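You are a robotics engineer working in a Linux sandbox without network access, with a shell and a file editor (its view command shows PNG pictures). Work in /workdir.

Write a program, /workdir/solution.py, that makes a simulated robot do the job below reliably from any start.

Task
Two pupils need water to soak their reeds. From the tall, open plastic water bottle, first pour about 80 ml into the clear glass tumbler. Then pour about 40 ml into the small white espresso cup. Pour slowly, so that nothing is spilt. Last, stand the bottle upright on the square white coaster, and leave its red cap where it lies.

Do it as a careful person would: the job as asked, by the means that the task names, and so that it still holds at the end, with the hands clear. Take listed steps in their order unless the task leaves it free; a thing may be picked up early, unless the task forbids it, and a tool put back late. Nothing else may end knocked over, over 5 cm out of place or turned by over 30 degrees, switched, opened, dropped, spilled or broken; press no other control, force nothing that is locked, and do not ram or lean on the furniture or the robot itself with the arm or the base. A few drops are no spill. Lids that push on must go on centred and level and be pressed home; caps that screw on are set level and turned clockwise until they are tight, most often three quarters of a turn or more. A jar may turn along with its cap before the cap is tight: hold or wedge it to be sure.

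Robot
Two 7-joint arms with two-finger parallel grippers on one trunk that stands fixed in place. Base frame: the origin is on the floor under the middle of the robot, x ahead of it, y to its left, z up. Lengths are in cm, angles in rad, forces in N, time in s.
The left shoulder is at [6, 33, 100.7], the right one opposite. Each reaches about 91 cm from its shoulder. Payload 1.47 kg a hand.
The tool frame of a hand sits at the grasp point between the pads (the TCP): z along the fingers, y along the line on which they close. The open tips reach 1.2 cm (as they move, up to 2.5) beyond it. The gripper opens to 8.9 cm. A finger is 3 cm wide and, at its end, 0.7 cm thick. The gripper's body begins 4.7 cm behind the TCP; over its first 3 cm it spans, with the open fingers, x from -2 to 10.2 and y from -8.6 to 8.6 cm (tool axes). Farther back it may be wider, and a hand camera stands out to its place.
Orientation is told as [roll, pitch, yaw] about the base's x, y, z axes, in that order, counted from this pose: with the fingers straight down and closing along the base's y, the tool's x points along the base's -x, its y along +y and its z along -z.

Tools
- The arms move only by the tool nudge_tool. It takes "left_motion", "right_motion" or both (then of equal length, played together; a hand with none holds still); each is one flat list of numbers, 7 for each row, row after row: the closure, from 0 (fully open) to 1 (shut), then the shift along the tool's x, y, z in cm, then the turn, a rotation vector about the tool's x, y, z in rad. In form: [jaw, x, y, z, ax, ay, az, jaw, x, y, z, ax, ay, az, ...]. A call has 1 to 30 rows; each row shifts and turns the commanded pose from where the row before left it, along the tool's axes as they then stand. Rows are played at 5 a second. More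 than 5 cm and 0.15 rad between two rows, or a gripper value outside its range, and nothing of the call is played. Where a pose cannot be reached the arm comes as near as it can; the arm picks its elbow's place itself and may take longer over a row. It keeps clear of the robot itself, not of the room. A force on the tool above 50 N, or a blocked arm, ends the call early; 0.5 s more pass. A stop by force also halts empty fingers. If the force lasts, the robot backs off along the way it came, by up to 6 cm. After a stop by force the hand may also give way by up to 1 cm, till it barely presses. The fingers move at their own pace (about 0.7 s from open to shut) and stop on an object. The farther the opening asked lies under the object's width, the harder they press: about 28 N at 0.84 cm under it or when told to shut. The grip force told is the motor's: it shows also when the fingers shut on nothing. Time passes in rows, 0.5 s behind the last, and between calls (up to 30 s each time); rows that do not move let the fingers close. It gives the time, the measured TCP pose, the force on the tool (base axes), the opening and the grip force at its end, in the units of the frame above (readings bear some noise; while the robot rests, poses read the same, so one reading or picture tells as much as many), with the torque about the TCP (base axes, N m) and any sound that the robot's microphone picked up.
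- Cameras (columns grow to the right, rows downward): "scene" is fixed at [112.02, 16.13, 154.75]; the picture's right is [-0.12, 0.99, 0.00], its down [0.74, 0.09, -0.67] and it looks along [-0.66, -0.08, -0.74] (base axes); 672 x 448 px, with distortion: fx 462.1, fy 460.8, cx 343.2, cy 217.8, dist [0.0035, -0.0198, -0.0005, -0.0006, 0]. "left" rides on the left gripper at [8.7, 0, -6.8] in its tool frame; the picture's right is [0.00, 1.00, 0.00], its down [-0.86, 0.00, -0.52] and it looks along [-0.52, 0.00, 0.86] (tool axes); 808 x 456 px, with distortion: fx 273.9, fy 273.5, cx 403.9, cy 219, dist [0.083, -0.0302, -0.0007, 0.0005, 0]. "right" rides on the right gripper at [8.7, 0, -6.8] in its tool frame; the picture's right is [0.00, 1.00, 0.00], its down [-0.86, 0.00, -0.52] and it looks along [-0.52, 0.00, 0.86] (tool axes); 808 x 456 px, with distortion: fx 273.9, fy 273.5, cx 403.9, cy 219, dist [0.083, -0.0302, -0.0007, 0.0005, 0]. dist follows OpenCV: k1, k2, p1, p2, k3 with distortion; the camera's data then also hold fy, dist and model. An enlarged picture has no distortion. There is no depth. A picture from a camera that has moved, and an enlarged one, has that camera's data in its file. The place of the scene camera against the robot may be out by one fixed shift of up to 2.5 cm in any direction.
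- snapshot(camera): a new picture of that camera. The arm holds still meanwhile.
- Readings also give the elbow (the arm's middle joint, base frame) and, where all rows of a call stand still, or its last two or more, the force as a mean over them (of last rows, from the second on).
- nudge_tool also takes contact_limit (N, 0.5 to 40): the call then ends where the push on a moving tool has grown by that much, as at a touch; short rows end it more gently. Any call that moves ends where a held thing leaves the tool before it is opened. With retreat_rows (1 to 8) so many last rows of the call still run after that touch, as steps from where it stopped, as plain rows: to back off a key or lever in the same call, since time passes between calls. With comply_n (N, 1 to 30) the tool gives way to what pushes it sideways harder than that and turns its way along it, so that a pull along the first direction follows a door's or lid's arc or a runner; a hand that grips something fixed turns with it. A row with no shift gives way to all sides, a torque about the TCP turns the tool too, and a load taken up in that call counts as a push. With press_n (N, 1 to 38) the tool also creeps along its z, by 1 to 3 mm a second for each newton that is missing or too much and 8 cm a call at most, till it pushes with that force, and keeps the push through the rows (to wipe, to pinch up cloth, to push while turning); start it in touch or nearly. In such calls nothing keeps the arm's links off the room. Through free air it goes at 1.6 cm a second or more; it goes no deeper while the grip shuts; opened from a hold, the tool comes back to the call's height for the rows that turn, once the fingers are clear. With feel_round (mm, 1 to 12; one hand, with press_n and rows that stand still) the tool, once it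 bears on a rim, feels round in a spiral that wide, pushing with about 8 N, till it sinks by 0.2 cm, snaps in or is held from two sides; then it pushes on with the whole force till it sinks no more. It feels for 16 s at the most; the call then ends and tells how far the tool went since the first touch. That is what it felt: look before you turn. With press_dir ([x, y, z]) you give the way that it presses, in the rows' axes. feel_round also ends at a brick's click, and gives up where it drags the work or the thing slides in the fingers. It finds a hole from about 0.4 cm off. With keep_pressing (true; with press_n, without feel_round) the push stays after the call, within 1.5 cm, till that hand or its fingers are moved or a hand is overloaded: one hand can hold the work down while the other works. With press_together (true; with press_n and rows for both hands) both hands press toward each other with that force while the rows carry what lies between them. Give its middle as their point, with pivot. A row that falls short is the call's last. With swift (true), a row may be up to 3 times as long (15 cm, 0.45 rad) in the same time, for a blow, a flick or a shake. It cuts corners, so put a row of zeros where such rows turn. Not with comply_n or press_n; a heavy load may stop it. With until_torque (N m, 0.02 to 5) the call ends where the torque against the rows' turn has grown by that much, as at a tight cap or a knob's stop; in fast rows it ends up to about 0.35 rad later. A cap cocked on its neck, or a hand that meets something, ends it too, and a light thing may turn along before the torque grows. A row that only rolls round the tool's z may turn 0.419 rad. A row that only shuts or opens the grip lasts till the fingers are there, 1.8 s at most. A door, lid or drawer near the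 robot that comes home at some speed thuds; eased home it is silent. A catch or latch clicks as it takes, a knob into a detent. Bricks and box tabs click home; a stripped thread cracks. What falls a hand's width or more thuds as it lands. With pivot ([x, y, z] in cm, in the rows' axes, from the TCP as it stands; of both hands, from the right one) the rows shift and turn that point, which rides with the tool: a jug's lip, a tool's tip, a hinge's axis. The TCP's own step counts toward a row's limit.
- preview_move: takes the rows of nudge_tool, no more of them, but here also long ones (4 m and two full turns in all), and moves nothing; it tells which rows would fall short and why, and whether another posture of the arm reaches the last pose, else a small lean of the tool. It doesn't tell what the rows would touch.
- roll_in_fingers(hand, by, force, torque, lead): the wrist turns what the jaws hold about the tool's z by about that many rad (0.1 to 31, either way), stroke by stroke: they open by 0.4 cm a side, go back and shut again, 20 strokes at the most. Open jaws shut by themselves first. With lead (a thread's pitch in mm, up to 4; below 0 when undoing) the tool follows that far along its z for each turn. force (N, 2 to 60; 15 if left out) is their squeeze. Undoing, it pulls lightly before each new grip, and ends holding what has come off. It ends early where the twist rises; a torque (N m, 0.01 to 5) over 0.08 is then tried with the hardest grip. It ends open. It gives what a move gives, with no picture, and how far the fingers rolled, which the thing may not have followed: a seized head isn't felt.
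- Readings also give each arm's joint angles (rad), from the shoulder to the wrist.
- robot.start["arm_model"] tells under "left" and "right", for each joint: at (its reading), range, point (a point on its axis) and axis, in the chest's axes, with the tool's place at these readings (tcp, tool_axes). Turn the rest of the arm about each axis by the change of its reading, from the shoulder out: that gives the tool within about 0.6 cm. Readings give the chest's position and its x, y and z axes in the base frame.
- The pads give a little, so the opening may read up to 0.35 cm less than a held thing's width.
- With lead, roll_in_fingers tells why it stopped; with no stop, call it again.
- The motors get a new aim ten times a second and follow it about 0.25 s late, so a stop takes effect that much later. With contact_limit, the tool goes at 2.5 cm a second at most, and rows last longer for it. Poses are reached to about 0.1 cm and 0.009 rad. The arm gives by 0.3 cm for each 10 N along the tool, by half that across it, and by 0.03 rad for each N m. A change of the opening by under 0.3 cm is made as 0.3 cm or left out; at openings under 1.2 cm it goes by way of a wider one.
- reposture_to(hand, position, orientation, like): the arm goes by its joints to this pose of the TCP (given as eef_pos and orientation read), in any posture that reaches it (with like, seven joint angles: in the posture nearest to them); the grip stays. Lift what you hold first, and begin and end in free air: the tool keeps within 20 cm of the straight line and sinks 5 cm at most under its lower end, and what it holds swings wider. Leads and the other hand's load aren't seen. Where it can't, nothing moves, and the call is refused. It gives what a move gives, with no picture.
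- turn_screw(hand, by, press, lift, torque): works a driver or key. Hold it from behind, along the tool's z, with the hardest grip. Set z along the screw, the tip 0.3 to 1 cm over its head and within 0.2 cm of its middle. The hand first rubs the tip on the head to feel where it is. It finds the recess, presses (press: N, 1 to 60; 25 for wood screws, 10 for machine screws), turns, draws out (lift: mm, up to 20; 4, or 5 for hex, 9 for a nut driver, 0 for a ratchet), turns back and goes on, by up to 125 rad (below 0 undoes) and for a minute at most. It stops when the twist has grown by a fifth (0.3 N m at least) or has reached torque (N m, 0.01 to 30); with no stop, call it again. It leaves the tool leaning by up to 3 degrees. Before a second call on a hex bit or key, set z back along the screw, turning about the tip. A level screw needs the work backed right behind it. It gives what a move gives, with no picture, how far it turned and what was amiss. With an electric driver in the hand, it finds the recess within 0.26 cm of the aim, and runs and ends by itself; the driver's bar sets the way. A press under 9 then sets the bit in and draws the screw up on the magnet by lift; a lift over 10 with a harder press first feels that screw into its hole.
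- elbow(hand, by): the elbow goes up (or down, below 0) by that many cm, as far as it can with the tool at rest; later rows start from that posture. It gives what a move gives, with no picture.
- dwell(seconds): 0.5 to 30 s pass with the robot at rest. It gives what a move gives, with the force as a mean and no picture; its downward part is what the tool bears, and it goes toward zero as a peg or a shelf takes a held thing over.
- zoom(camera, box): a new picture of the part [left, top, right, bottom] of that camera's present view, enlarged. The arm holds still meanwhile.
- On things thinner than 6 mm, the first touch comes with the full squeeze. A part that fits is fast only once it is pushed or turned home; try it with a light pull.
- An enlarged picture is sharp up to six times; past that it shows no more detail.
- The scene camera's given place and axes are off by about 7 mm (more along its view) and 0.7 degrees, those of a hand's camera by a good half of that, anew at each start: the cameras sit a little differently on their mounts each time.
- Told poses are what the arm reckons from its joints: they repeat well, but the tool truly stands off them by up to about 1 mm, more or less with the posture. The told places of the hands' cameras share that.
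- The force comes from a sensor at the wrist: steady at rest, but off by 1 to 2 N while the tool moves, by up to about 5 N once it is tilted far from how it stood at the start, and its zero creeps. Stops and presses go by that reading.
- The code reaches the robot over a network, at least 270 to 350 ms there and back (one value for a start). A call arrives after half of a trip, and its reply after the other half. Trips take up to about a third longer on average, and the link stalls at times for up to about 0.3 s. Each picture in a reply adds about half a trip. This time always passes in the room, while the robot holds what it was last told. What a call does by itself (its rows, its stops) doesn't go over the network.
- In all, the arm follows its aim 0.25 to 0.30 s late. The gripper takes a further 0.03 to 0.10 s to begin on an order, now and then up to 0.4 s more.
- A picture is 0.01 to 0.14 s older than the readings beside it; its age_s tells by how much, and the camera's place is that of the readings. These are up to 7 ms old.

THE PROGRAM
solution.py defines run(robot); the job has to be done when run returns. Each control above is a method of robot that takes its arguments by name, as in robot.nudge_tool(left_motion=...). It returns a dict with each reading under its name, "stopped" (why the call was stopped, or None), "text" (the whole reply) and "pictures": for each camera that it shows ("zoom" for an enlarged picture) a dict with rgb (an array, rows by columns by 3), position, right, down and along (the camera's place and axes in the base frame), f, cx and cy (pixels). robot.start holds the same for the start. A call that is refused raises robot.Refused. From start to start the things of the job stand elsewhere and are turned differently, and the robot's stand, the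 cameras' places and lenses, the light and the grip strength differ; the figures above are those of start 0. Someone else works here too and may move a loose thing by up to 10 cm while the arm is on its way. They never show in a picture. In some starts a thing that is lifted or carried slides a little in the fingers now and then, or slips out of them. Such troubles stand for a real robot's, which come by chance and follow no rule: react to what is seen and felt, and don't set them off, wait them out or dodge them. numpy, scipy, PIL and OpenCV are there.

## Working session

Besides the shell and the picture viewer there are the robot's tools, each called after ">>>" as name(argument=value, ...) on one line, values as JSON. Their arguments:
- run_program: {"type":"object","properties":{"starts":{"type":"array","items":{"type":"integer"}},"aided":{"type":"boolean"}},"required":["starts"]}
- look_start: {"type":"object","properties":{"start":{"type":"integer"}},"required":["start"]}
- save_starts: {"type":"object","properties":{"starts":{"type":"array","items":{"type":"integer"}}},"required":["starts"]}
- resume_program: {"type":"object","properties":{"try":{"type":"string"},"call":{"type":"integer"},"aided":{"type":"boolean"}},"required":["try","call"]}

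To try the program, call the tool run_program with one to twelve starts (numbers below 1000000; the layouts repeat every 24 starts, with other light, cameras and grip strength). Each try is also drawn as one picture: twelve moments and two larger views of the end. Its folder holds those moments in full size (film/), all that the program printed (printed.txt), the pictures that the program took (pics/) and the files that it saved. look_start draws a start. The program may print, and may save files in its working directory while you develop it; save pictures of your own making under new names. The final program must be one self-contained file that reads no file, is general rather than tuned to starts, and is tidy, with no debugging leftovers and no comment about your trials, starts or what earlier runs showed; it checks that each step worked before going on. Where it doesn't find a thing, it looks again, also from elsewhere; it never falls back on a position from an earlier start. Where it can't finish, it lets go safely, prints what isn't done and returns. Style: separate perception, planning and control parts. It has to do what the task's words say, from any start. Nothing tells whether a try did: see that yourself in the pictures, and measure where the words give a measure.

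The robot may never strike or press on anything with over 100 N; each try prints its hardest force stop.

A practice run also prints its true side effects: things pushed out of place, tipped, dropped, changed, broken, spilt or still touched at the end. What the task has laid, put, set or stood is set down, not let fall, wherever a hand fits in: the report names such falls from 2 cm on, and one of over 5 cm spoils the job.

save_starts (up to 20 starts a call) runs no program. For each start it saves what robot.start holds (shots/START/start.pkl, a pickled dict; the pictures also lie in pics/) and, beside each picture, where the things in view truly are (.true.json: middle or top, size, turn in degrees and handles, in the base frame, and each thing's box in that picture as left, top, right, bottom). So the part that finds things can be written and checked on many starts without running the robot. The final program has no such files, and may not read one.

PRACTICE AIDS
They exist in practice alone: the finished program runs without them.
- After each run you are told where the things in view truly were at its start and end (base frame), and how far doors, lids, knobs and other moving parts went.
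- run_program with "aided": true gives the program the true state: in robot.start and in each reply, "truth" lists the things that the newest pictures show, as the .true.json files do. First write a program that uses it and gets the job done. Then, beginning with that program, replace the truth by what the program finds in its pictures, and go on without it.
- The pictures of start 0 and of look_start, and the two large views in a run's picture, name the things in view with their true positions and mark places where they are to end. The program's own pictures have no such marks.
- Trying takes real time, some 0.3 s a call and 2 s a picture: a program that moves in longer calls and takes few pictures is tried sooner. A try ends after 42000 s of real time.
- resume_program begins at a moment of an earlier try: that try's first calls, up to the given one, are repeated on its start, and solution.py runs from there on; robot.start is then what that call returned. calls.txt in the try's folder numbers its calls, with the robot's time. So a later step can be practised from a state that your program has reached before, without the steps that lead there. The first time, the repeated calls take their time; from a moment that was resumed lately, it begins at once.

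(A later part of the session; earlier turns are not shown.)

```bash
cd /workdir; sed -n 1,520p solution.py
```

```text
"""Pour 80 ml into the tumbler and 40 ml into the espresso cup, then stand the bottle on the coaster.

The left hand holds the bottle from the side and its camera does most of the seeing; the right
hand stands aside and only looks. Amounts are dosed with a model of the flow over the bottle's
lip and checked on the water level in the bottle. Units: cm, ml, rad, s, N.
"""
from contextlib import suppress
from dataclasses import dataclass, field, replace
from typing import NamedTuple

import cv2
import numpy as np
from scipy import ndimage
from scipy.optimize import least_squares
from scipy.spatial.transform import Rotation

# ======================================================================================
# The job and the sizes of its things
# ======================================================================================

SERVINGS = {"tumbler": 80.0, "cup": 40.0}       # in this order
VESSELS = tuple(SERVINGS)


class Shape(NamedTuple):
    mark: float     # height over the desk of the outline that the thing is found by
    radius: float   # of the room that the thing takes up
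    top: float


SHAPES = {
    "bottle": Shape(19.6, 3.1, 21.3),
    "tumbler": Shape(9.4, 4.0, 9.5),
    "cup": Shape(5.8, 3.0, 5.9),
    "coaster": Shape(0.3, 6.6, 0.3),
}
CUP_HANDLE_REACH, CUP_HANDLE_TOP = 5.4, 5.6
COASTER_SIDES = (8.5, 10.0)
LOW_CLUTTER = 3.8       # flat things up to this height may lie anywhere on the desk

BODY_RADIUS, MOUTH_RADIUS, RING_RADIUS = 3.05, 1.35, 1.65
BOTTLE_HEIGHTS = (0.1, 0.7, 13.5, 14.5, 15.5, 19.0, 21.3)
BOTTLE_BORES = (2.65, BODY_RADIUS, BODY_RADIUS, 2.9, 2.6, 1.28, 1.28)    # inner radius at those heights
RING_HEIGHT, MOUTH_HEIGHT = SHAPES["bottle"].mark, SHAPES["bottle"].top
LABEL_TOP, SHOULDER = 10.65, 13.5


class Failure(Exception):
    """A step did not work."""


class Setback(Failure):
    """A step did not work, but may once the bottle has been taken anew."""


# ======================================================================================
# Geometry
# ======================================================================================

UP = np.array([0.0, 0.0, 1.0])
FINGERS_DOWN = np.diag([-1.0, 1.0, -1.0])
DEG = np.pi / 180


def unit(v):
    return v / np.linalg.norm(v, axis=-1, keepdims=True)


def turn(vector):
    return cv2.Rodrigues(np.asarray(vector, float))[0]


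def turn_vector(matrix):
    return cv2.Rodrigues(matrix)[0].ravel()


def heading(azimuth):
    return np.array([np.cos(azimuth), np.sin(azimuth), 0.0])


def azimuth_of(v):
    return np.arctan2(v[1], v[0])


def at_height(point, z):
    return np.array([point[0], point[1], z])


def circle(radius, z, angles):
    radius, z, angles = np.broadcast_arrays(radius, z, angles)
    return np.stack([radius * np.cos(angles), radius * np.sin(angles), z], -1)


def all_round(count):
    return np.linspace(0, 2 * np.pi, count, endpoint=False)


class Pose(NamedTuple):
    p: np.ndarray
    R: np.ndarray

    def __matmul__(self, other):
        return Pose(self.p + self.R @ other.p, self.R @ other.R)

    def inverse(self):
        return Pose(-self.R.T @ self.p, self.R.T)

    def apply(self, points):
        return self.p + points @ self.R.T

    def shifted(self, by):
        return Pose(self.p + by, self.R)

    def toward(self, other, share):
        return Pose(self.p + share * (other.p - self.p),
                    self.R @ turn(share * turn_vector(self.R.T @ other.R)))

    def steps_to(self, other, shift, angle):
        return max(np.linalg.norm(other.p - self.p) / shift,
                   np.linalg.norm(turn_vector(self.R.T @ other.R)) / angle)


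CAMERA_ON_TOOL = Pose(np.array([8.7, 0.0, -6.8]),
                      np.array([[0, -0.854, -0.52], [1, 0, 0], [0, -0.52, 0.854]]))
CAMERA_DIP = np.arccos(CAMERA_ON_TOOL.R[2, 2])


def pointing(azimuth, pitch):
    """Tool axes with the fingers along an azimuth, pitched down, and the camera on top."""
    z = heading(azimuth) * np.cos(pitch) - UP * np.sin(pitch)
    y = heading(azimuth - np.pi / 2)
    return np.column_stack([np.cross(y, z), y, z])


@dataclass
class Desk:
    """What is known of the desk: its height, where the things stand, other tall things, a dark patch."""
    z: float
    places: dict
    clutter: np.ndarray = field(default_factory=lambda: np.zeros((0, 4)))   # x, y, radius, top
    backdrop: np.ndarray = None

    def point(self, name, height=0.0):
        return at_height(self.places[name], self.z + height)

    def mark(self, name):
        return self.point(name, SHAPES[name].mark)


# ======================================================================================
# Perception: pictures
# ======================================================================================

AS_TOLD = Pose(np.zeros(3), np.eye(3))


class View:
    """A picture with its camera. `mount` is the camera's true pose within its told one."""

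    def __init__(self, picture, mount=AS_TOLD, blockers=()):
        self.rgb = picture["rgb"].astype(np.float32)
        axes = np.column_stack([picture["right"], picture["down"], picture["along"]])
        self.told = Pose(np.array(picture["position"], float), Rotation.from_matrix(axes).as_matrix())
        self.mount = mount
        self.focal = np.array([picture["f"], picture.get("fy", picture["f"])])
        self.centre = np.array([picture["cx"], picture["cy"]])
        self.dist = np.array(picture.get("dist", np.zeros(5)), float)
        self.clear = np.ones(self.rgb.shape[:2], np.float32)
        self.cover(blockers)

    @property
    def camera(self):
        return self.told @ self.mount

    def cover(self, balls):
        """Mark the pixels that are hidden behind the balls."""
        height, width = self.clear.shape
        rays = self.rays(np.dstack(np.meshgrid(np.arange(2, width, 4), np.arange(2, height, 4))))
        hidden = np.zeros(rays.shape[:2], bool)
        for *centre, radius in balls:
            sight = centre - self.camera.p
            if sight @ sight > 3 * radius ** 2:
                hidden |= rays @ sight > np.sqrt(sight @ sight - (radius + 0.15) ** 2)
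        self.clear *= 1 - cv2.resize(hidden.astype(np.float32), (width, height))

    def project(self, points):
        local = self.camera.inverse().apply(points)
        x, y = np.moveaxis(local[..., :2] / np.maximum(local[..., 2:], 1e-3), -1, 0)
        k1, k2, p1, p2, k3 = self.dist
        r2 = x * x + y * y
        gain = 1 + r2 * (k1 + r2 * (k2 + r2 * k3))
        bent = np.stack([x * gain + 2 * p1 * x * y + p2 * (r2 + 2 * x * x),
                         y * gain + 2 * p2 * x * y + p1 * (r2 + 2 * y * y)], -1)
        return np.where(r2[..., None] < 3.2, bent * self.focal + self.centre, -1e4)

    def rays(self, pixels):
        pixels = np.asarray(pixels, float)
        bent = ((pixels - self.centre) / self.focal).reshape(-1, 1, 2)
        flat = cv2.undistortPoints(bent, np.eye(3), self.dist).reshape(pixels.shape)
        return unit(np.concatenate([flat, np.ones_like(flat[..., :1])], -1)) @ self.camera.R.T

    def sample(self, image, points):
        """The image's values where a grid of points appears."""
        pixels = self.project(points).astype(np.float32)
        return cv2.remap(image, pixels, None, cv2.INTER_LINEAR)

    def redness(self):
        r, g, b = np.moveaxis(self.rgb, -1, 0)
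        return np.clip(((r - g - 1.5 * np.abs(g - b)) / (r + 15) - 0.2) / 0.2, 0, 1)

    def brightness(self):
        return self.rgb.mean(-1)


class PlanView:
    """A view redrawn from above, on a level plane round a point."""

    def __init__(self, view, middle, reach, cell):
        self.view, self.middle, self.cell = view, middle, cell
        ticks = np.arange(-reach, reach, cell)
        self.points = np.dstack([*np.meshgrid(ticks, ticks), np.zeros((len(ticks),) * 2)]) + middle
        self.pixels = view.project(self.points).astype(np.float32)
        self.blur = max(0.5, 0.4 * cell * view.focal[0] / np.linalg.norm(middle - view.camera.p))
        self.seen = cv2.erode((self.draw(view.clear) > 0.99).astype(np.float32), np.ones((5, 5)))

    def draw(self, image):
        return cv2.remap(cv2.GaussianBlur(image, (0, 0), self.blur), self.pixels, None, cv2.INTER_LINEAR)

    def offsets(self, reach):
        """The cells round a place, as complex numbers."""
        ticks = np.arange(-int(reach / self.cell), int(reach / self.cell) + 1) * self.cell
        return ticks + 1j * ticks[:, None]

    def edges(self, faint):
        """The direction in which it gets brighter; of full length where the slope is over `faint`."""
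        image = np.log(self.draw(self.view.brightness()) + 20)
        slope = (cv2.Scharr(image, -1, 1, 0) + 1j * cv2.Scharr(image, -1, 0, 1)) / (32 * self.cell)
        return slope / np.hypot(np.abs(slope), faint)

    def match(self, image, template):
        """For each place, the mean agreement of the image with the template's visible part."""
        def summed(a, b):
            return cv2.filter2D((a * self.seen).astype(np.float32), -1, b.astype(np.float32),
                                borderType=cv2.BORDER_CONSTANT)
        total = summed(image.real, template.real)
        if np.iscomplexobj(template):
            total += summed(image.imag, template.imag)
        weight = np.abs(template)
        return total / np.maximum(summed(1.0, weight), 0.45 * weight.sum())

    def peak(self, score, reach):
        """Where the score is highest within reach of the middle, and its value."""
        score = score * (np.linalg.norm(self.points - self.middle, axis=-1) < reach)
        best = np.unravel_index(score.argmax(), score.shape)
        near = np.linalg.norm(self.points - self.points[best], axis=-1) < 0.6
        weights = np.maximum(score[near] - 0.8 * score[best], 1e-9)
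        return np.average(self.points[near], axis=0, weights=weights), score[best]


# ======================================================================================
# Perception: the things on the desk
# ======================================================================================


def band(distance, width):
    return np.exp(-0.5 * (distance / width) ** 2)


def bottle_score(plan):
    """The red ring on the neck, unlike the cap, is hollow."""
    red, r = plan.draw(plan.view.redness()), np.abs(plan.offsets(2.8))
    return (plan.match(red, band(r - 1.5, 0.1)) - plan.match(red, band(r, 0.7))
            - plan.match(red, band(r - 2.2, 0.25)))


def is_white(plan, template):
    """Near 1 where what lies under the template is far brighter than the darker part of the picture."""
    brightness = plan.view.brightness()
    dark, light = np.percentile(brightness, (25, 99))
    return plan.match(np.clip((plan.draw(brightness) - dark) / (0.5 * (light - dark)), 0, 1), template)


def glass_rim_matches(plan, sectors):
    """For each sector of the tumbler's rim, how well a thin line follows it round each place."""
    edges, spot = plan.edges(0.1), plan.offsets(4.5)
    lines = edges ** 2 - ndimage.gaussian_filter(edges, 0.25 / plan.cell) ** 2
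    rim = band(np.abs(spot) - 3.87, 0.12) * np.exp(2j * np.angle(spot))
    sector = np.angle(spot) / (2 * np.pi) * sectors % sectors // 1
    return np.array([plan.match(lines, rim * (sector == k)) for k in range(sectors)])


def tumbler_score(plan):
    """A rim has to show in most of its sectors, and nothing white lies inside it."""
    weaker = np.sort(glass_rim_matches(plan, 12), axis=0)[2:7].mean(0)
    return weaker * np.sqrt(np.abs(1 - is_white(plan, band(np.abs(plan.offsets(4.5)), 2.0))))


def cup_score(plan):
    spot = plan.offsets(3.4)
    r = np.abs(spot)
    rim_edges = (band(r - 2.58, 0.08) + band(r - 3.0, 0.08)) * np.exp(2j * np.angle(spot))
    return plan.match(plan.edges(0.3) ** 2, rim_edges) * is_white(plan, band(r - 2.8, 0.1))


def coaster_score(plan):
    edges, spot, best = plan.edges(0.5), plan.offsets(7.0), 0
    half_x, half_y = np.array(COASTER_SIDES) / 2
    for yaw in np.exp(1j * np.arange(0, 180, 3) * DEG):
        x, y = (spot / yaw).real, (spot / yaw).imag
        outward = (np.sign(x) * band(np.abs(x) - half_x, 0.2) * (np.abs(y) < half_y)
                   + 1j * np.sign(y) * band(np.abs(y) - half_y, 0.2) * (np.abs(x) < half_x))
        best = np.maximum(best, plan.match(edges, -outward * yaw))
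    return best * is_white(plan, 1.0 * (np.abs(spot) < half_x))


FINDERS = {     # score, cell size, and the score from which on the thing counts as seen
    "bottle": (bottle_score, 0.1, 0.35),
    "tumbler": (tumbler_score, 0.1, 0.22),
    "cup": (cup_score, 0.1, 0.5),
    "coaster": (coaster_score, 0.2, 0.6),
}


def spot_thing(view, name, middle, reach):
    """The likeliest place of a thing's outline within reach of a point, and how sure it is (1: enough)."""
    score_of, cell, enough = FINDERS[name]
    plan = PlanView(view, middle, reach + SHAPES[name].radius + 1, cell)
    point, score = plan.peak(score_of(plan), reach)
    return point, score / enough


def confirm_thing(view, name, expected):
    """The thing's exact place if as much of it as shows is where it is expected, else None."""
    score_of, cell, enough = FINDERS[name]
    plan = PlanView(view, expected, SHAPES[name].radius + 4, cell)
    point, score = plan.peak(glass_rim_matches(plan, 1)[0] if name == "tumbler" else score_of(plan), 3.0)
    return point if score > 0.7 * enough and np.linalg.norm(point - expected) < 0.8 else None


def rough_desk_height(views, middle, reach):
    """From the height at which the views agree on the bottle's ring."""
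    def agreement(z):
        plans = [PlanView(view, at_height(middle, z), reach, 0.25) for view in views]
        return sum(np.maximum(bottle_score(plan), 0) for plan in plans).max()
    lowest_camera = min(view.camera.p[2] for view in views)
    coarse = max(np.arange(lowest_camera - 40, lowest_camera - 8, 1.0), key=agreement)
    return max(coarse + np.arange(-1, 1.1, 0.25), key=agreement) - RING_HEIGHT


class Sighting(NamedTuple):
    name: str
    told: Pose          # of the camera
    ray: np.ndarray     # in the camera's axes


def sighting(view, name, point):
    return Sighting(name, view.told, unit(view.camera.inverse().apply(point)))


def adjust(sightings, desk):
    """The camera's mount, the desk's height and the places that explain the sightings best."""
    names = sorted({s.name for s in sightings})

    def unpack(x):
        places = dict(desk.places, **dict(zip(names, x[7:].reshape(-1, 2))))
        return Pose(x[:3], turn(x[3:6] * DEG)), replace(desk, z=x[6], places=places)

    def misses(x):
        mount, guess = unpack(x)
        off_ray = [np.cross(s.ray, (s.told @ mount).inverse().apply(guess.mark(s.name)))
                   for s in sightings]
        return np.r_[np.ravel(off_ray) / 0.06, x[:6] / 0.5]

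    start = np.r_[np.zeros(6), desk.z, np.ravel([desk.places[n] for n in names])]
    return unpack(least_squares(misses, start, loss="soft_l1").x)


def agreed_place(views, name, middle, reach):
    """The place at which at least two views show the thing, or None."""
    def backing(point):
        return np.sort([spot_thing(view, name, point, 2.0)[1] for view in views])
    spots = [spot_thing(view, name, middle, reach)[0] for view in views]
    sureness, point = max(((backing(p), p) for p in spots), key=lambda option: option[0].sum())
    return point[:2] if sureness[-2] >= 1 else None


def settle(views, desk):
    """Refine a rough desk together with the mount of the camera that took the views."""
    for reach in (2.5, 1.0):
        sightings = []
        for view in views:
            for name in desk.places:
                point, sureness = spot_thing(view, name, desk.mark(name), reach)
                if sureness >= 1:
                    sightings.append(sighting(view, name, point))
        mount, desk = adjust(sightings, desk)
        for view in views:
            view.mount = mount
    return mount, desk


def tall_clutter(views, desk, middle, reach):
    """Columns that hold whatever stands out from the grey desk by its colour in all the views."""
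    cell = 0.6
    ticks, heights = np.arange(-reach, reach, cell), desk.z + np.arange(LOW_CLUTTER, RING_HEIGHT - 1, cell)
    spots = np.dstack(np.meshgrid(ticks, ticks)).reshape(-1, 2) + middle[:2]
    spots = spots[np.linalg.norm(spots - desk.places["bottle"], axis=1) > BODY_RADIUS + 1]
    voxels = np.dstack(np.broadcast_arrays(spots[:, :1], spots[:, 1:], heights))
    coloured = plain = 0
    for view in views:
        rgb = cv2.GaussianBlur(view.rgb, (0, 0), 1.2)
        rgb *= np.median(rgb.mean(-1, keepdims=True) / (rgb + 1), axis=(0, 1))
        vivid = (np.ptp(rgb, axis=-1) / (rgb.max(-1) + 20) > 0.22).astype(np.float32)
        vivid = view.sample(cv2.morphologyEx(vivid, cv2.MORPH_CLOSE, np.ones((7, 7))), voxels) > 0.2
        seen = view.sample(view.clear, voxels) > 0.99
        coloured, plain = coloured + (seen & vivid), plain + (seen & ~vivid)
    tops = np.where((coloured >= 3) & (plain == 0), heights, 0).max(1)
    return np.column_stack([spots, np.full(len(spots), cell / 2), tops + cell / 2])[tops > 0]


def darkest_patch(views, desk, radius=8.0, reach=14.0):
    """The middle of the patch of desk, near the bottle and the vessels, that is darkest from all sides."""
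    middle = np.mean([desk.point(name) for name in ("bottle", *VESSELS)], axis=0)
    plans = [PlanView(view, middle, reach + radius, 0.5) for view in views]
    disc = 1.0 * (np.abs(plans[0].offsets(radius)) < radius)
    return plans[0].peak(1 - np.mean([is_white(plan, disc) ** 2 for plan in plans], axis=0), reach)[0]


# ======================================================================================
# Perception: the bottle from close by
# ======================================================================================

RING_TUBE = 0.115       # radius of the ring's rounded edge
RING_ON_BOTTLE = Pose(RING_HEIGHT * UP, np.eye(3))
FAR_TURNED = 18 * DEG
FAR_SIDE = np.linspace(-70, 70, 141) * DEG


def squeezed(width):
    """How the fingers flatten the soft bottle, as a scale along each of its axes."""
    return np.array([1.0, min(1.0, width / (2 * BODY_RADIUS)), 1.0])


def slipped(bottle, pivot, angle, slide):
    """The bottle's pose after it has slid along its axis and turned about the pads."""
    R = turn(angle * bottle.R[:, 1])
    return Pose(pivot + R @ (bottle.p - pivot - slide * bottle.R[:, 2]), R @ bottle.R)


def likeliest_pose(view, poses, scale, enough):
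    """The bottle's pose whose ring lies best on the red in the view, or None if none does."""
    red = cv2.GaussianBlur(view.redness(), (0, 0), 2.0)
    radii = RING_RADIUS + np.array([[-0.15], [0.3], [-0.8]])
    probes = scale * circle(radii, RING_HEIGHT, all_round(36)).reshape(-1, 3)
    found = view.sample(red, np.array([pose.apply(probes) for pose in poses]))
    scores = found.reshape(len(poses), 3, -1).mean(-1) @ [1, -1, -1]
    return poses[scores.argmax()] if scores.max() > enough else None


def fit_ring(view, guess, scale):
    """The bottle's pose from the outline of its ring, or None if that isn't near the guess."""
    ring, angles = guess @ RING_ON_BOTTLE, all_round(120)
    chroma = view.rgb[..., 0] - view.rgb[..., 1]
    for reach in (0.25, 0.2, 0.12, 0.08, 0.08):
        spokes = scale * circle(RING_RADIUS - RING_TUBE, 0, angles) @ ring.R.T
        along = np.roll(spokes, -1, 0) - np.roll(spokes, 1, 0)
        outward = unit(np.cross(ring.p + spokes - view.camera.p, along))
        steps = np.linspace(-reach, reach, 41)
        across = (ring.p + spokes)[:, None] + (RING_TUBE + steps[:, None]) * outward[:, None]
        fall = np.maximum(-np.gradient(view.sample(chroma, across), axis=1), 0)
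        offsets = fall ** 3 @ steps / ((fall ** 3).sum(1) + 1e-9)
        sharp = fall.sum(1) > 20
        if sharp.mean() < 0.5:
            return None
        J = np.column_stack([outward, np.cross(spokes, outward) @ ring.R[:, :2]])[sharp]
        fit = least_squares(lambda x: J @ x - offsets[sharp], np.zeros(5), loss="soft_l1", f_scale=reach / 15)
        ring = Pose(ring.p + fit.x[:3], ring.R @ turn([*fit.x[3:], 0]))
    fitting = np.sum(np.abs(fit.fun) < 0.025) / len(angles)
    return ring @ RING_ON_BOTTLE.inverse() if fitting > 0.5 else None


def locate_standing_bottle(view, guess):
    scale, shifts = np.ones(3), np.mgrid[-2:2:0.15, -1.5:1.5:0.15, -1:1:0.15].reshape(3, -1).T
    rough = likeliest_pose(view, [guess.shifted(guess.R @ shift) for shift in shifts], scale, enough=0.08)
    return None if rough is None else fit_ring(view, rough, scale)


def locate_held_bottle(view, gripped, pivot, scale):
    """The pose of a bottle that may have slipped since it was gripped, or None.

    Far turned, it shows its ring from the front, and the outline no longer tells its slant.
    """
    poses = [slipped(gripped, pivot, angle, slide)
             for angle in np.arange(-38, 15, 0.5) * DEG for slide in np.arange(-0.6, 4.2, 0.07)]
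    rough = likeliest_pose(view, poses, scale, enough=0.2)
    if rough is None or gripped.steps_to(rough, np.inf, FAR_TURNED) > 1:
        return rough
    return fit_ring(view, rough, scale)


def squeezed_width(view, bottle, opening):
    """The width at which the gripped bottle appears to stand as it did before the fingers closed."""
    def nod(width):
        seen = fit_ring(view, bottle, squeezed(width))
        return 1 + abs(width - opening) if seen is None else abs(seen.R[:, 2] @ bottle.R[:, 0])
    return min(opening + np.arange(-0.2, 0.36, 0.025), key=nod)


def far_wall(bottle, scale, heights):
    return bottle.apply(scale * circle(BODY_RADIUS, heights, FAR_SIDE))


def wall_lines(view, bottle, scale):
    """The heights of the edges that run all across the bottle's far wall, the clearest first."""
    step = 0.02
    heights = np.arange(0.5, SHOULDER, step)[:, None]
    image = np.log(cv2.GaussianBlur(view.rgb, (0, 0), 1.0) + 20)
    unbroken = brighter_below = 0
    for slant in np.arange(-0.45, 0.46, 0.05):
        wall = view.sample(image, far_wall(bottle, scale, heights + slant * np.sin(FAR_SIDE)))
```

>>> run_program(starts=[806849,961028,902598,60177,473442,359833,950581,504328,221397,272148,322151,972632])

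```text
start 806849: the program ran to its end; ended at 550 s after 256 calls; force stops 0; side effects: none; picture: runs/022_start806849/film.png
truly, at the start (base frame, cm): water bottle middle [69.1, -5.2, 85.6], turned -44.0 degrees; tumbler middle [84.5, 2.7, 79.9], turned -125.0 degrees; espresso cup middle [82.6, 20.4, 78.1], turned -98.0 degrees; coaster middle [53.7, -6.4, 75.1], turned 57.0 degrees; cork phone stand middle [60.8, -16.3, 81.6], turned 60.0 degrees
truly, at the end (base frame, cm): water bottle middle [53.7, -6.5, 85.9], turned -61.0 degrees; tumbler middle [84.5, 2.7, 79.9], turned -125.0 degrees; espresso cup middle [82.6, 20.4, 78.1], turned -98.0 degrees; coaster middle [53.7, -6.4, 75.1], turned 57.0 degrees; cork phone stand middle [60.8, -16.3, 81.6], turned 60.0 degrees; glasses case middle [62.6, 3.9, 76.8], turned 53.0 degrees; computer mouse middle [73.5, -17.7, 76.8], turned 145.0 degrees
truly, parts that move: black laptop end key slides from 0 (shut) to 2 (open) mm: -0 at the start, -0 to -0 on the way, -0 at the end; black laptop send key slides from 0 (shut) to 2 (open) mm: -0 at the start, -0 to -0 on the way, -0 at the end; black laptop backup key slides from 0 (shut) to 2 (open) mm: -0 at the start, -0 to -0 on the way, -0 at the end; black laptop print key slides from 0 (shut) to 2 (open) mm: -0 at the start, -0 to -0 on the way, -0 at the end; black laptop right key slides from 0 (shut) to 2 (open) mm: -0 at the start, -0 to -0 on the way, -0 at the end; black laptop power button slides from 0 (shut) to 2 (open) mm: -0 at the start, -0 to -0 on the way, -0 at the end; black laptop left key slides from 0 (shut) to 2 (open) mm: -0 at the start, -0 to -0 on the way, -0 at the end; black laptop down key slides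 from 0 (shut) to 2 (open) mm: -0 at the start, -0 to -0 on the way, -0 at the end
Done: 80 ml into the tumbler (81 ml poured).
Done: 40 ml into the cup (43 ml poured).
Done: the bottle stood on the coaster.

start 961028: the program ran to its end; ended at 343 s after 135 calls; force stops 0; side effects: none; picture: runs/022_start961028/film.png
truly, at the start (base frame, cm): water bottle middle [70.4, 3.8, 85.6], turned -39.0 degrees; tumbler middle [93.4, 19.6, 79.9], turned -65.0 degrees; espresso cup middle [83.3, 24.5, 78.1], turned -43.0 degrees; coaster middle [49.4, -1.8, 75.1], turned 120.0 degrees; cork phone stand middle [60.8, -9.2, 81.6], turned 60.0 degrees
truly, at the end (base frame, cm): water bottle middle [49.5, -2.1, 85.9], turned -61.0 degrees; tumbler middle [93.4, 19.6, 79.9], turned -65.0 degrees; espresso cup middle [83.3, 24.5, 78.1], turned -43.0 degrees; coaster middle [49.4, -1.8, 75.1], turned 120.0 degrees; cork phone stand middle [60.8, -9.2, 81.6], turned 60.0 degrees; glasses case middle [62.6, 10.9, 76.8], turned 53.0 degrees; computer mouse middle [73.5, -10.6, 76.8], turned 145.0 degrees
truly, parts that move: black laptop power button slides from 0 (shut) to 2 (open) mm: -0 at the start, -0 to -0 on the way, -0 at the end; black laptop print key slides from 0 (shut) to 2 (open) mm: -0 at the start, -0 to -0 on the way, -0 at the end; black laptop backup key slides from 0 (shut) to 2 (open) mm: -0 at the start, -0 to -0 on the way, -0 at the end; black laptop send key slides from 0 (shut) to 2 (open) mm: -0 at the start, -0 to -0 on the way, -0 at the end; black laptop end key slides from 0 (shut) to 2 (open) mm: -0 at the start, -0 to -0 on the way, -0 at the end; black laptop right key slides from 0 (shut) to 2 (open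) mm: -0 at the start, -0 to -0 on the way, -0 at the end; gaming chair left armrest slides from 0 (shut) to 70 (open) mm: -0 at the start, -0 to -0 on the way, -0 at the end; black laptop delete key slides from 0 (shut) to 2 (open) mm: -0 at the start, -0 to -0 on the way, -0 at the end
Done: 80 ml into the tumbler (74 ml poured).
Done: 40 ml into the cup (40 ml poured).
Done: the bottle stood on the coaster.

start 902598: the program ran to its end; ended at 275 s after 115 calls; force stops 0; side effects: none; picture: runs/022_start902598/film.png
truly, at the start (base frame, cm): water bottle middle [67.9, -1.3, 85.6], turned 117.0 degrees; tumbler middle [78.4, 9.0, 79.9], turned -152.0 degrees; espresso cup middle [81.9, 24.7, 78.1], turned -138.0 degrees; coaster middle [50.2, -2.8, 75.1], turned 57.0 degrees; glasses case middle [59.0, 7.4, 76.8], turned 53.0 degrees; cork phone stand middle [57.3, -12.7, 81.6], turned 60.0 degrees
truly, at the end (base frame, cm): water bottle middle [50.3, -3.0, 85.9], turned 107.0 degrees; tumbler middle [78.4, 9.0, 79.9], turned -152.0 degrees; espresso cup middle [81.9, 24.7, 78.1], turned -138.0 degrees; coaster middle [50.2, -2.8, 75.1], turned 57.0 degrees; glasses case middle [59.0, 7.4, 76.8], turned 53.0 degrees; cork phone stand middle [57.3, -12.7, 81.6], turned 60.0 degrees; computer mouse middle [70.0, -14.2, 76.8], turned 145.0 degrees
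truly, parts that move: black laptop print key slides from 0 (shut) to 2 (open) mm: -0 at the start, -0 to -0 on the way, -0 at the end; black laptop backup key slides from 0 (shut) to 2 (open) mm: -0 at the start, -0 to -0 on the way, -0 at the end; black laptop power button slides from 0 (shut) to 2 (open) mm: -0 at the start, -0 to -0 on the way, -0 at the end; black laptop send key slides from 0 (shut) to 2 (open) mm: -0 at the start, -0 to -0 on the way, -0 at the end; black laptop end key slides from 0 (shut) to 2 (open) mm: -0 at the start, -0 to -0 on the way, -0 at the end; black laptop right key slides from 0 (shut) to 2 (open) mm: -0 at the start, -0 to -0 on the way, -0 at the end; black laptop delete key slides from 0 (shut) to 2 (open) mm: -0 at the start, -0 to -0 on the way, -0 at the end; black laptop down key slides from 0 (shut) to 2 (open) mm: -0 at the start, -0 to -0 on the way, -0 at the end
Done: 80 ml into the tumbler (76 ml poured).
Done: 40 ml into the cup (41 ml poured).
Done: the bottle stood on the coaster.

start 60177: the program ran to its end; ended at 344 s after 137 calls; force stops 0; side effects: none; picture: runs/022_start60177/film.png
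truly, at the start (base frame, cm): water bottle middle [68.9, -8.5, 85.6], turned 116.0 degrees; tumbler middle [88.5, 9.2, 79.9], turned -161.0 degrees; espresso cup middle [86.8, 22.5, 78.1], turned 39.0 degrees; coaster middle [53.7, -6.4, 75.1], turned 57.0 degrees; glasses case middle [62.6, 3.9, 76.8], turned 53.0 degrees
truly, at the end (base frame, cm): water bottle middle [53.9, -6.7, 85.9], turned 126.0 degrees; tumbler middle [88.5, 9.2, 79.9], turned -161.0 degrees; espresso cup middle [86.8, 22.5, 78.1], turned 39.0 degrees; coaster middle [53.7, -6.4, 75.1], turned 57.0 degrees; glasses case middle [62.6, 3.9, 76.8], turned 53.0 degrees; cork phone stand middle [60.8, -16.3, 81.6], turned 60.0 degrees; computer mouse middle [73.5, -17.7, 76.8], turned 145.0 degrees; bottle cap middle [82.0, -9.9, 75.8], turned 45.0 degrees
truly, parts that move: black laptop end key slides from 0 (shut) to 2 (open) mm: -0 at the start, -0 to -0 on the way, -0 at the end; black laptop send key slides from 0 (shut) to 2 (open) mm: -0 at the start, -0 to -0 on the way, -0 at the end; black laptop backup key slides from 0 (shut) to 2 (open) mm: -0 at the start, -0 to -0 on the way, -0 at the end; black laptop print key slides from 0 (shut) to 2 (open) mm: -0 at the start, -0 to -0 on the way, -0 at the end; black laptop right key slides from 0 (shut) to 2 (open) mm: -0 at the start, -0 to -0 on the way, -0 at the end; black laptop power button slides from 0 (shut) to 2 (open) mm: -0 at the start, -0 to -0 on the way, -0 at the end; black laptop down key slides from 0 (shut) to 2 (open) mm: -0 at the start, -0 to -0 on the way, -0 at the end; gaming chair left armrest slides from 0 (shut) to 70 (open) mm: -0 at the start, -0 to -0 on the way, -0 at the end
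Done: 80 ml into the tumbler (80 ml poured).
Done: 40 ml into the cup (40 ml poured).
Done: the bottle stood on the coaster.

start 473442: the program ran to its end; ended at 282 s after 116 calls; force stops 0; side effects: none; picture: runs/022_start473442/film.png
truly, at the start (base frame, cm): water bottle middle [61.3, -0.5, 85.6], turned -85.0 degrees; tumbler middle [86.7, 21.2, 79.9], turned -70.0 degrees; espresso cup middle [70.1, 19.3, 78.1], turned -156.0 degrees; coaster middle [46.7, 0.7, 75.1], turned 57.0 degrees; glasses case middle [55.5, 10.9, 76.8], turned 53.0 degrees; cork phone stand middle [53.7, -9.2, 81.6], turned 60.0 degrees
truly, at the end (base frame, cm): water bottle middle [46.6, 0.5, 85.9], turned -84.0 degrees; tumbler middle [86.7, 21.2, 79.9], turned -70.0 degrees; espresso cup middle [70.1, 19.3, 78.1], turned -156.0 degrees; coaster middle [46.7, 0.7, 75.1], turned 57.0 degrees; glasses case middle [55.5, 10.9, 76.8], turned 53.0 degrees; cork phone stand middle [53.7, -9.2, 81.6], turned 60.0 degrees; computer mouse middle [66.5, -10.6, 76.8], turned 145.0 degrees; bottle cap middle [75.0, -2.8, 75.8], turned 45.0 degrees
truly, parts that move: black laptop print key slides from 0 (shut) to 2 (open) mm: -0 at the start, -0 to -0 on the way, -0 at the end; black laptop backup key slides from 0 (shut) to 2 (open) mm: -0 at the start, -0 to -0 on the way, -0 at the end; black laptop power button slides from 0 (shut) to 2 (open) mm: -0 at the start, -0 to -0 on the way, -0 at the end; black laptop send key slides from 0 (shut) to 2 (open) mm: -0 at the start, -0 to -0 on the way, -0 at the end; black laptop end key slides from 0 (shut) to 2 (open) mm: -0 at the start, -0 to -0 on the way, -0 at the end; black laptop right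 key slides from 0 (shut) to 2 (open) mm: -0 at the start, -0 to -0 on the way, -0 at the end; black laptop lid turns from 0 (shut) to 130 (open) degrees: 101 at the start, 101 to 101 on the way, 101 at the end; black laptop delete key slides from 0 (shut) to 2 (open) mm: -0 at the start, -0 to -0 on the way, -0 at the end
Done: 80 ml into the tumbler (82 ml poured).
Done: 40 ml into the cup (40 ml poured).
Done: the bottle stood on the coaster.

start 359833: the program ran to its end; ended at 290 s after 117 calls; force stops 0; side effects: none; picture: runs/022_start359833/film.png
truly, at the start (base frame, cm): water bottle middle [64.3, -3.8, 85.6], turned -166.0 degrees; tumbler middle [77.1, 10.8, 79.9], turned 118.0 degrees; espresso cup middle [86.0, 20.9, 78.1], turned 101.0 degrees; coaster middle [50.2, -2.8, 75.1], turned 57.0 degrees; cork phone stand middle [57.3, -12.7, 81.6], turned 60.0 degrees; glasses case middle [59.0, 7.4, 76.8], turned 53.0 degrees
truly, at the end (base frame, cm): water bottle middle [50.4, -3.0, 85.9], turned -148.0 degrees; tumbler middle [77.1, 10.8, 79.9], turned 118.0 degrees; espresso cup middle [86.0, 20.9, 78.1], turned 101.0 degrees; coaster middle [50.2, -2.8, 75.1], turned 57.0 degrees; glasses case middle [59.0, 7.4, 76.8], turned 53.0 degrees; cork phone stand middle [57.3, -12.7, 81.6], turned 60.0 degrees; computer mouse middle [70.0, -14.2, 76.8], turned 145.0 degrees; bottle cap middle [78.5, -6.4, 75.8], turned 45.0 degrees
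truly, parts that move: black laptop print key slides from 0 (shut) to 2 (open) mm: -0 at the start, -0 to -0 on the way, -0 at the end; black laptop backup key slides from 0 (shut) to 2 (open) mm: -0 at the start, -0 to -0 on the way, -0 at the end; black laptop power button slides from 0 (shut) to 2 (open) mm: -0 at the start, -0 to -0 on the way, -0 at the end; black laptop send key slides from 0 (shut) to 2 (open) mm: -0 at the start, -0 to -0 on the way, -0 at the end; black laptop end key slides from 0 (shut) to 2 (open) mm: -0 at the start, -0 to -0 on the way, -0 at the end; black laptop right key slides from 0 (shut) to 2 (open) mm: -0 at the start, -0 to -0 on the way, -0 at the end; black laptop delete key slides from 0 (shut) to 2 (open) mm: -0 at the start, -0 to -0 on the way, -0 at the end; gaming chair left armrest slides from 0 (shut) to 70 (open) mm: -0 at the start, -0 to -0 on the way, -0 at the end
Done: 80 ml into the tumbler (76 ml poured).
Done: 40 ml into the cup (39 ml poured).
Done: the bottle stood on the coaster.

start 950581: the program ran to its end; ended at 399 s after 194 calls; force stops 0; side effects: none; picture: runs/022_start950581/film.png
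truly, at the start (base frame, cm): water bottle middle [71.6, -0.5, 85.6], turned 25.0 degrees; tumbler middle [91.1, 15.3, 79.9], turned -17.0 degrees; espresso cup middle [83.0, 4.2, 78.1], turned -59.0 degrees; coaster middle [53.7, -6.4, 75.1], turned 57.0 degrees; cork phone stand middle [60.8, -16.3, 81.6], turned 60.0 degrees; glasses case middle [62.6, 3.9, 76.8], turned 53.0 degrees
truly, at the end (base frame, cm): water bottle middle [53.5, -6.5, 85.9], turned 6.0 degrees; tumbler middle [91.1, 15.3, 79.9], turned -17.0 degrees; espresso cup middle [83.0, 4.2, 78.1], turned -59.0 degrees; coaster middle [53.7, -6.4, 75.1], turned 57.0 degrees; glasses case middle [62.6, 3.9, 76.8], turned 53.0 degrees; cork phone stand middle [60.8, -16.3, 81.6], turned 60.0 degrees; computer mouse middle [73.5, -17.7, 76.8], turned 145.0 degrees
truly, parts that move: black laptop end key slides from 0 (shut) to 2 (open) mm: -0 at the start, -0 to -0 on the way, -0 at the end; black laptop send key slides from 0 (shut) to 2 (open) mm: -0 at the start, -0 to -0 on the way, -0 at the end; black laptop backup key slides from 0 (shut) to 2 (open) mm: -0 at the start, -0 to -0 on the way, -0 at the end; black laptop print key slides from 0 (shut) to 2 (open) mm: -0 at the start, -0 to -0 on the way, -0 at the end; black laptop power button slides from 0 (shut) to 2 (open) mm: -0 at the start, -0 to -0 on the way, -0 at the end; black laptop right key slides from 0 (shut) to 2 (open) mm: -0 at the start, -0 to -0 on the way, -0 at the end; gaming chair left armrest slides from 0 (shut) to 70 (open) mm: -0 at the start, -0 to -0 on the way, -0 at the end; black laptop down key slides from 0 (shut) to 2 (open) mm: -0 at the start, -0 to -0 on the way, -0 at the end
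Done: 80 ml into the tumbler (78 ml poured).
Done: 40 ml into the cup (37 ml poured).
Done: the bottle stood on the coaster.

start 504328: the program ran to its end; ended at 291 s after 116 calls; force stops 0; side effects: none; picture: runs/022_start504328/film.png
truly, at the start (base frame, cm): water bottle middle [61.2, 0.4, 85.6], turned -72.0 degrees; tumbler middle [84.8, 18.0, 79.9], turned 56.0 degrees; espresso cup middle [74.1, 25.1, 78.1], turned 4.0 degrees; coaster middle [46.7, 0.7, 75.1], turned 57.0 degrees; cork phone stand middle [53.7, -9.2, 81.6], turned 60.0 degrees; glasses case middle [55.5, 11.0, 76.8], turned 53.0 degrees
truly, at the end (base frame, cm): water bottle middle [46.6, 0.6, 85.9], turned -79.0 degrees; tumbler middle [84.8, 18.0, 79.9], turned 56.0 degrees; espresso cup middle [74.1, 25.1, 78.1], turned 4.0 degrees; coaster middle [46.7, 0.7, 75.1], turned 57.0 degrees; glasses case middle [55.5, 11.0, 76.8], turned 53.0 degrees; cork phone stand middle [53.7, -9.2, 81.6], turned 60.0 degrees; computer mouse middle [66.5, -10.6, 76.8], turned 145.0 degrees; bottle cap middle [75.0, -2.8, 75.8], turned 45.0 degrees
truly, parts that move: black laptop print key slides from 0 (shut) to 2 (open) mm: -0 at the start, -0 to -0 on the way, -0 at the end; black laptop backup key slides from 0 (shut) to 2 (open) mm: -0 at the start, -0 to -0 on the way, -0 at the end; black laptop power button slides from 0 (shut) to 2 (open) mm: -0 at the start, -0 to -0 on the way, -0 at the end; black laptop send key slides from 0 (shut) to 2 (open) mm: -0 at the start, -0 to -0 on the way, -0 at the end; black laptop end key slides from 0 (shut) to 2 (open) mm: -0 at the start, -0 to -0 on the way, -0 at the end; black laptop right key slides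 from 0 (shut) to 2 (open) mm: -0 at the start, -0 to -0 on the way, -0 at the end; black laptop lid turns from 0 (shut) to 130 (open) degrees: 101 at the start, 101 to 101 on the way, 101 at the end; black laptop delete key slides from 0 (shut) to 2 (open) mm: -0 at the start, -0 to -0 on the way, -0 at the end
Done: 80 ml into the tumbler (76 ml poured).
Done: 40 ml into the cup (39 ml poured).
Done: the bottle stood on the coaster.

start 221397: the program ran to its end; ended at 424 s after 207 calls; force stops 0; side effects: none; picture: runs/022_start221397/film.png
truly, at the start (base frame, cm): water bottle middle [66.3, 0.8, 85.6], turned 84.0 degrees; tumbler middle [90.2, 16.1, 79.9], turned -70.0 degrees; espresso cup middle [76.3, 21.0, 78.1], turned -143.0 degrees; coaster middle [50.2, -2.8, 75.1], turned 57.0 degrees; cork phone stand middle [57.3, -12.7, 81.6], turned 60.0 degrees
truly, at the end (base frame, cm): water bottle middle [49.9, -2.7, 85.9], turned 66.0 degrees; tumbler middle [90.2, 16.1, 79.9], turned -70.0 degrees; espresso cup middle [76.3, 21.0, 78.1], turned -143.0 degrees; coaster middle [50.2, -2.8, 75.1], turned 57.0 degrees; glasses case middle [59.0, 7.4, 76.8], turned 53.0 degrees; cork phone stand middle [57.3, -12.7, 81.6], turned 60.0 degrees; computer mouse middle [70.0, -14.2, 76.8], turned 145.0 degrees
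truly, parts that move: black laptop print key slides from 0 (shut) to 2 (open) mm: -0 at the start, -0 to -0 on the way, -0 at the end; black laptop backup key slides from 0 (shut) to 2 (open) mm: -0 at the start, -0 to -0 on the way, -0 at the end; black laptop power button slides from 0 (shut) to 2 (open) mm: -0 at the start, -0 to -0 on the way, -0 at the end; black laptop send key slides from 0 (shut) to 2 (open) mm: -0 at the start, -0 to -0 on the way, -0 at the end; black laptop end key slides from 0 (shut) to 2 (open) mm: -0 at the start, -0 to -0 on the way, -0 at the end; black laptop right key slides from 0 (shut) to 2 (open) mm: -0 at the start, -0 to -0 on the way, -0 at the end; black laptop delete key slides from 0 (shut) to 2 (open) mm: -0 at the start, -0 to -0 on the way, -0 at the end; gaming chair left armrest slides from 0 (shut) to 70 (open) mm: -0 at the start, -0 to -0 on the way, -0 at the end
Done: 80 ml into the tumbler (85 ml poured).
Done: 40 ml into the cup (46 ml poured).
Done: the bottle stood on the coaster.

start 272148: the program ran to its end; ended at 333 s after 133 calls; force stops 0; side effects: none; picture: runs/022_start272148/film.png
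truly, at the start (base frame, cm): water bottle middle [71.2, -3.8, 85.6], turned 171.0 degrees; tumbler middle [81.9, 4.4, 79.9], turned 140.0 degrees; espresso cup middle [84.5, 20.4, 78.1], turned 168.0 degrees; coaster middle [53.7, -6.4, 75.1], turned 57.0 degrees; cork phone stand middle [60.8, -16.3, 81.6], turned 60.0 degrees
truly, at the end (base frame, cm): water bottle middle [53.6, -6.6, 85.9], turned 160.0 degrees; tumbler middle [81.9, 4.4, 79.9], turned 140.0 degrees; espresso cup middle [84.5, 20.4, 78.1], turned 168.0 degrees; coaster middle [53.7, -6.4, 75.1], turned 57.0 degrees; glasses case middle [62.6, 3.9, 76.8], turned 53.0 degrees; cork phone stand middle [60.8, -16.3, 81.6], turned 60.0 degrees; computer mouse middle [73.5, -17.7, 76.8], turned 145.0 degrees
truly, parts that move: black laptop end key slides from 0 (shut) to 2 (open) mm: -0 at the start, -0 to -0 on the way, -0 at the end; black laptop send key slides from 0 (shut) to 2 (open) mm: -0 at the start, -0 to -0 on the way, -0 at the end; black laptop backup key slides from 0 (shut) to 2 (open) mm: -0 at the start, -0 to -0 on the way, -0 at the end; black laptop print key slides from 0 (shut) to 2 (open) mm: -0 at the start, -0 to -0 on the way, -0 at the end; black laptop power button slides from 0 (shut) to 2 (open) mm: -0 at the start, -0 to -0 on the way, -0 at the end; black laptop right key slides from 0 (shut) to 2 (open) mm: -0 at the start, -0 to -0 on the way, -0 at the end; black laptop down key slides from 0 (shut) to 2 (open) mm: -0 at the start, -0 to -0 on the way, -0 at the end; gaming chair left armrest slides from 0 (shut) to 70 (open) mm: -0 at the start, -0 to -0 on the way, -0 at the end
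Done: 80 ml into the tumbler (80 ml poured).
Done: 40 ml into the cup (37 ml poured).
Done: the bottle stood on the coaster.

start 322151: the program ran to its end; ended at 239 s after 100 calls; force stops 0; side effects: none; picture: runs/022_start322151/film.png
truly, at the start (base frame, cm): water bottle middle [67.2, 4.9, 85.6], turned 45.0 degrees; tumbler middle [70.9, 22.7, 79.9], turned 8.0 degrees; espresso cup middle [87.1, 21.0, 78.1], turned 13.0 degrees; coaster middle [46.7, 0.7, 75.1], turned 57.0 degrees; cork phone stand middle [53.7, -9.2, 81.6], turned 60.0 degrees; glasses case middle [55.5, 10.9, 76.8], turned 53.0 degrees
truly, at the end (base frame, cm): water bottle middle [46.5, 0.7, 85.9], turned 20.0 degrees; tumbler middle [70.9, 22.7, 79.9], turned 8.0 degrees; espresso cup middle [87.1, 21.0, 78.1], turned 13.0 degrees; coaster middle [46.7, 0.7, 75.1], turned 57.0 degrees; glasses case middle [55.5, 10.9, 76.8], turned 53.0 degrees; cork phone stand middle [53.7, -9.2, 81.6], turned 60.0 degrees; computer mouse middle [66.5, -10.6, 76.8], turned 145.0 degrees; bottle cap middle [75.0, -2.8, 75.8], turned 45.0 degrees
truly, parts that move: black laptop print key slides from 0 (shut) to 2 (open) mm: -0 at the start, -0 to -0 on the way, -0 at the end; black laptop backup key slides from 0 (shut) to 2 (open) mm: -0 at the start, -0 to -0 on the way, -0 at the end; black laptop power button slides from 0 (shut) to 2 (open) mm: -0 at the start, -0 to -0 on the way, -0 at the end; black laptop send key slides from 0 (shut) to 2 (open) mm: -0 at the start, -0 to -0 on the way, -0 at the end; black laptop end key slides from 0 (shut) to 2 (open) mm: -0 at the start, -0 to -0 on the way, -0 at the end; black laptop right key slides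 from 0 (shut) to 2 (open) mm: -0 at the start, -0 to -0 on the way, -0 at the end; black laptop lid turns from 0 (shut) to 130 (open) degrees: 101 at the start, 101 to 101 on the way, 101 at the end; black laptop delete key slides from 0 (shut) to 2 (open) mm: -0 at the start, -0 to -0 on the way, -0 at the end
Done: 80 ml into the tumbler (74 ml poured).
Done: 40 ml into the cup (37 ml poured).
Done: the bottle stood on the coaster.

start 972632: the program ran to its end; ended at 504 s after 245 calls; force stops 0; side effects: none; picture: runs/022_start972632/film.png
truly, at the start (base frame, cm): water bottle middle [68.8, -2.8, 85.6], turned -127.0 degrees; tumbler middle [79.9, 10.3, 79.9], turned -29.0 degrees; espresso cup middle [83.0, 24.1, 78.1], turned -164.0 degrees; coaster middle [53.7, 0.7, 75.1], turned 57.0 degrees; glasses case middle [62.6, 10.9, 76.8], turned 53.0 degrees
truly, at the end (base frame, cm): water bottle middle [53.6, 0.7, 85.9], turned -145.0 degrees; tumbler middle [79.9, 10.3, 79.9], turned -29.0 degrees; espresso cup middle [83.0, 24.1, 78.1], turned -164.0 degrees; coaster middle [53.7, 0.7, 75.1], turned 57.0 degrees; glasses case middle [62.6, 10.9, 76.8], turned 53.0 degrees; cork phone stand middle [60.8, -9.2, 81.6], turned 60.0 degrees; computer mouse middle [73.5, -10.6, 76.8], turned 145.0 degrees; bottle cap middle [82.0, -2.8, 75.8], turned 45.0 degrees
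truly, parts that move: black laptop power button slides from 0 (shut) to 2 (open) mm: -0 at the start, -0 to -0 on the way, -0 at the end; black laptop print key slides from 0 (shut) to 2 (open) mm: -0 at the start, -0 to -0 on the way, -0 at the end; black laptop backup key slides from 0 (shut) to 2 (open) mm: -0 at the start, -0 to -0 on the way, -0 at the end; black laptop send key slides from 0 (shut) to 2 (open) mm: -0 at the start, -0 to -0 on the way, -0 at the end; black laptop end key slides from 0 (shut) to 2 (open) mm: -0 at the start, -0 to -0 on the way, -0 at the end; black laptop delete key slides from 0 (shut) to 2 (open) mm: -0 at the start, -0 to -0 on the way, -0 at the end; black laptop right key slides from 0 (shut) to 2 (open) mm: -0 at the start, -0 to -0 on the way, -0 at the end; black laptop down key slides from 0 (shut) to 2 (open) mm: -0 at the start, -0 to -0 on the way, -0 at the end
Done: 80 ml into the tumbler (82 ml poured).
Done: 40 ml into the cup (44 ml poured).
Done: the bottle stood on the coaster.
```

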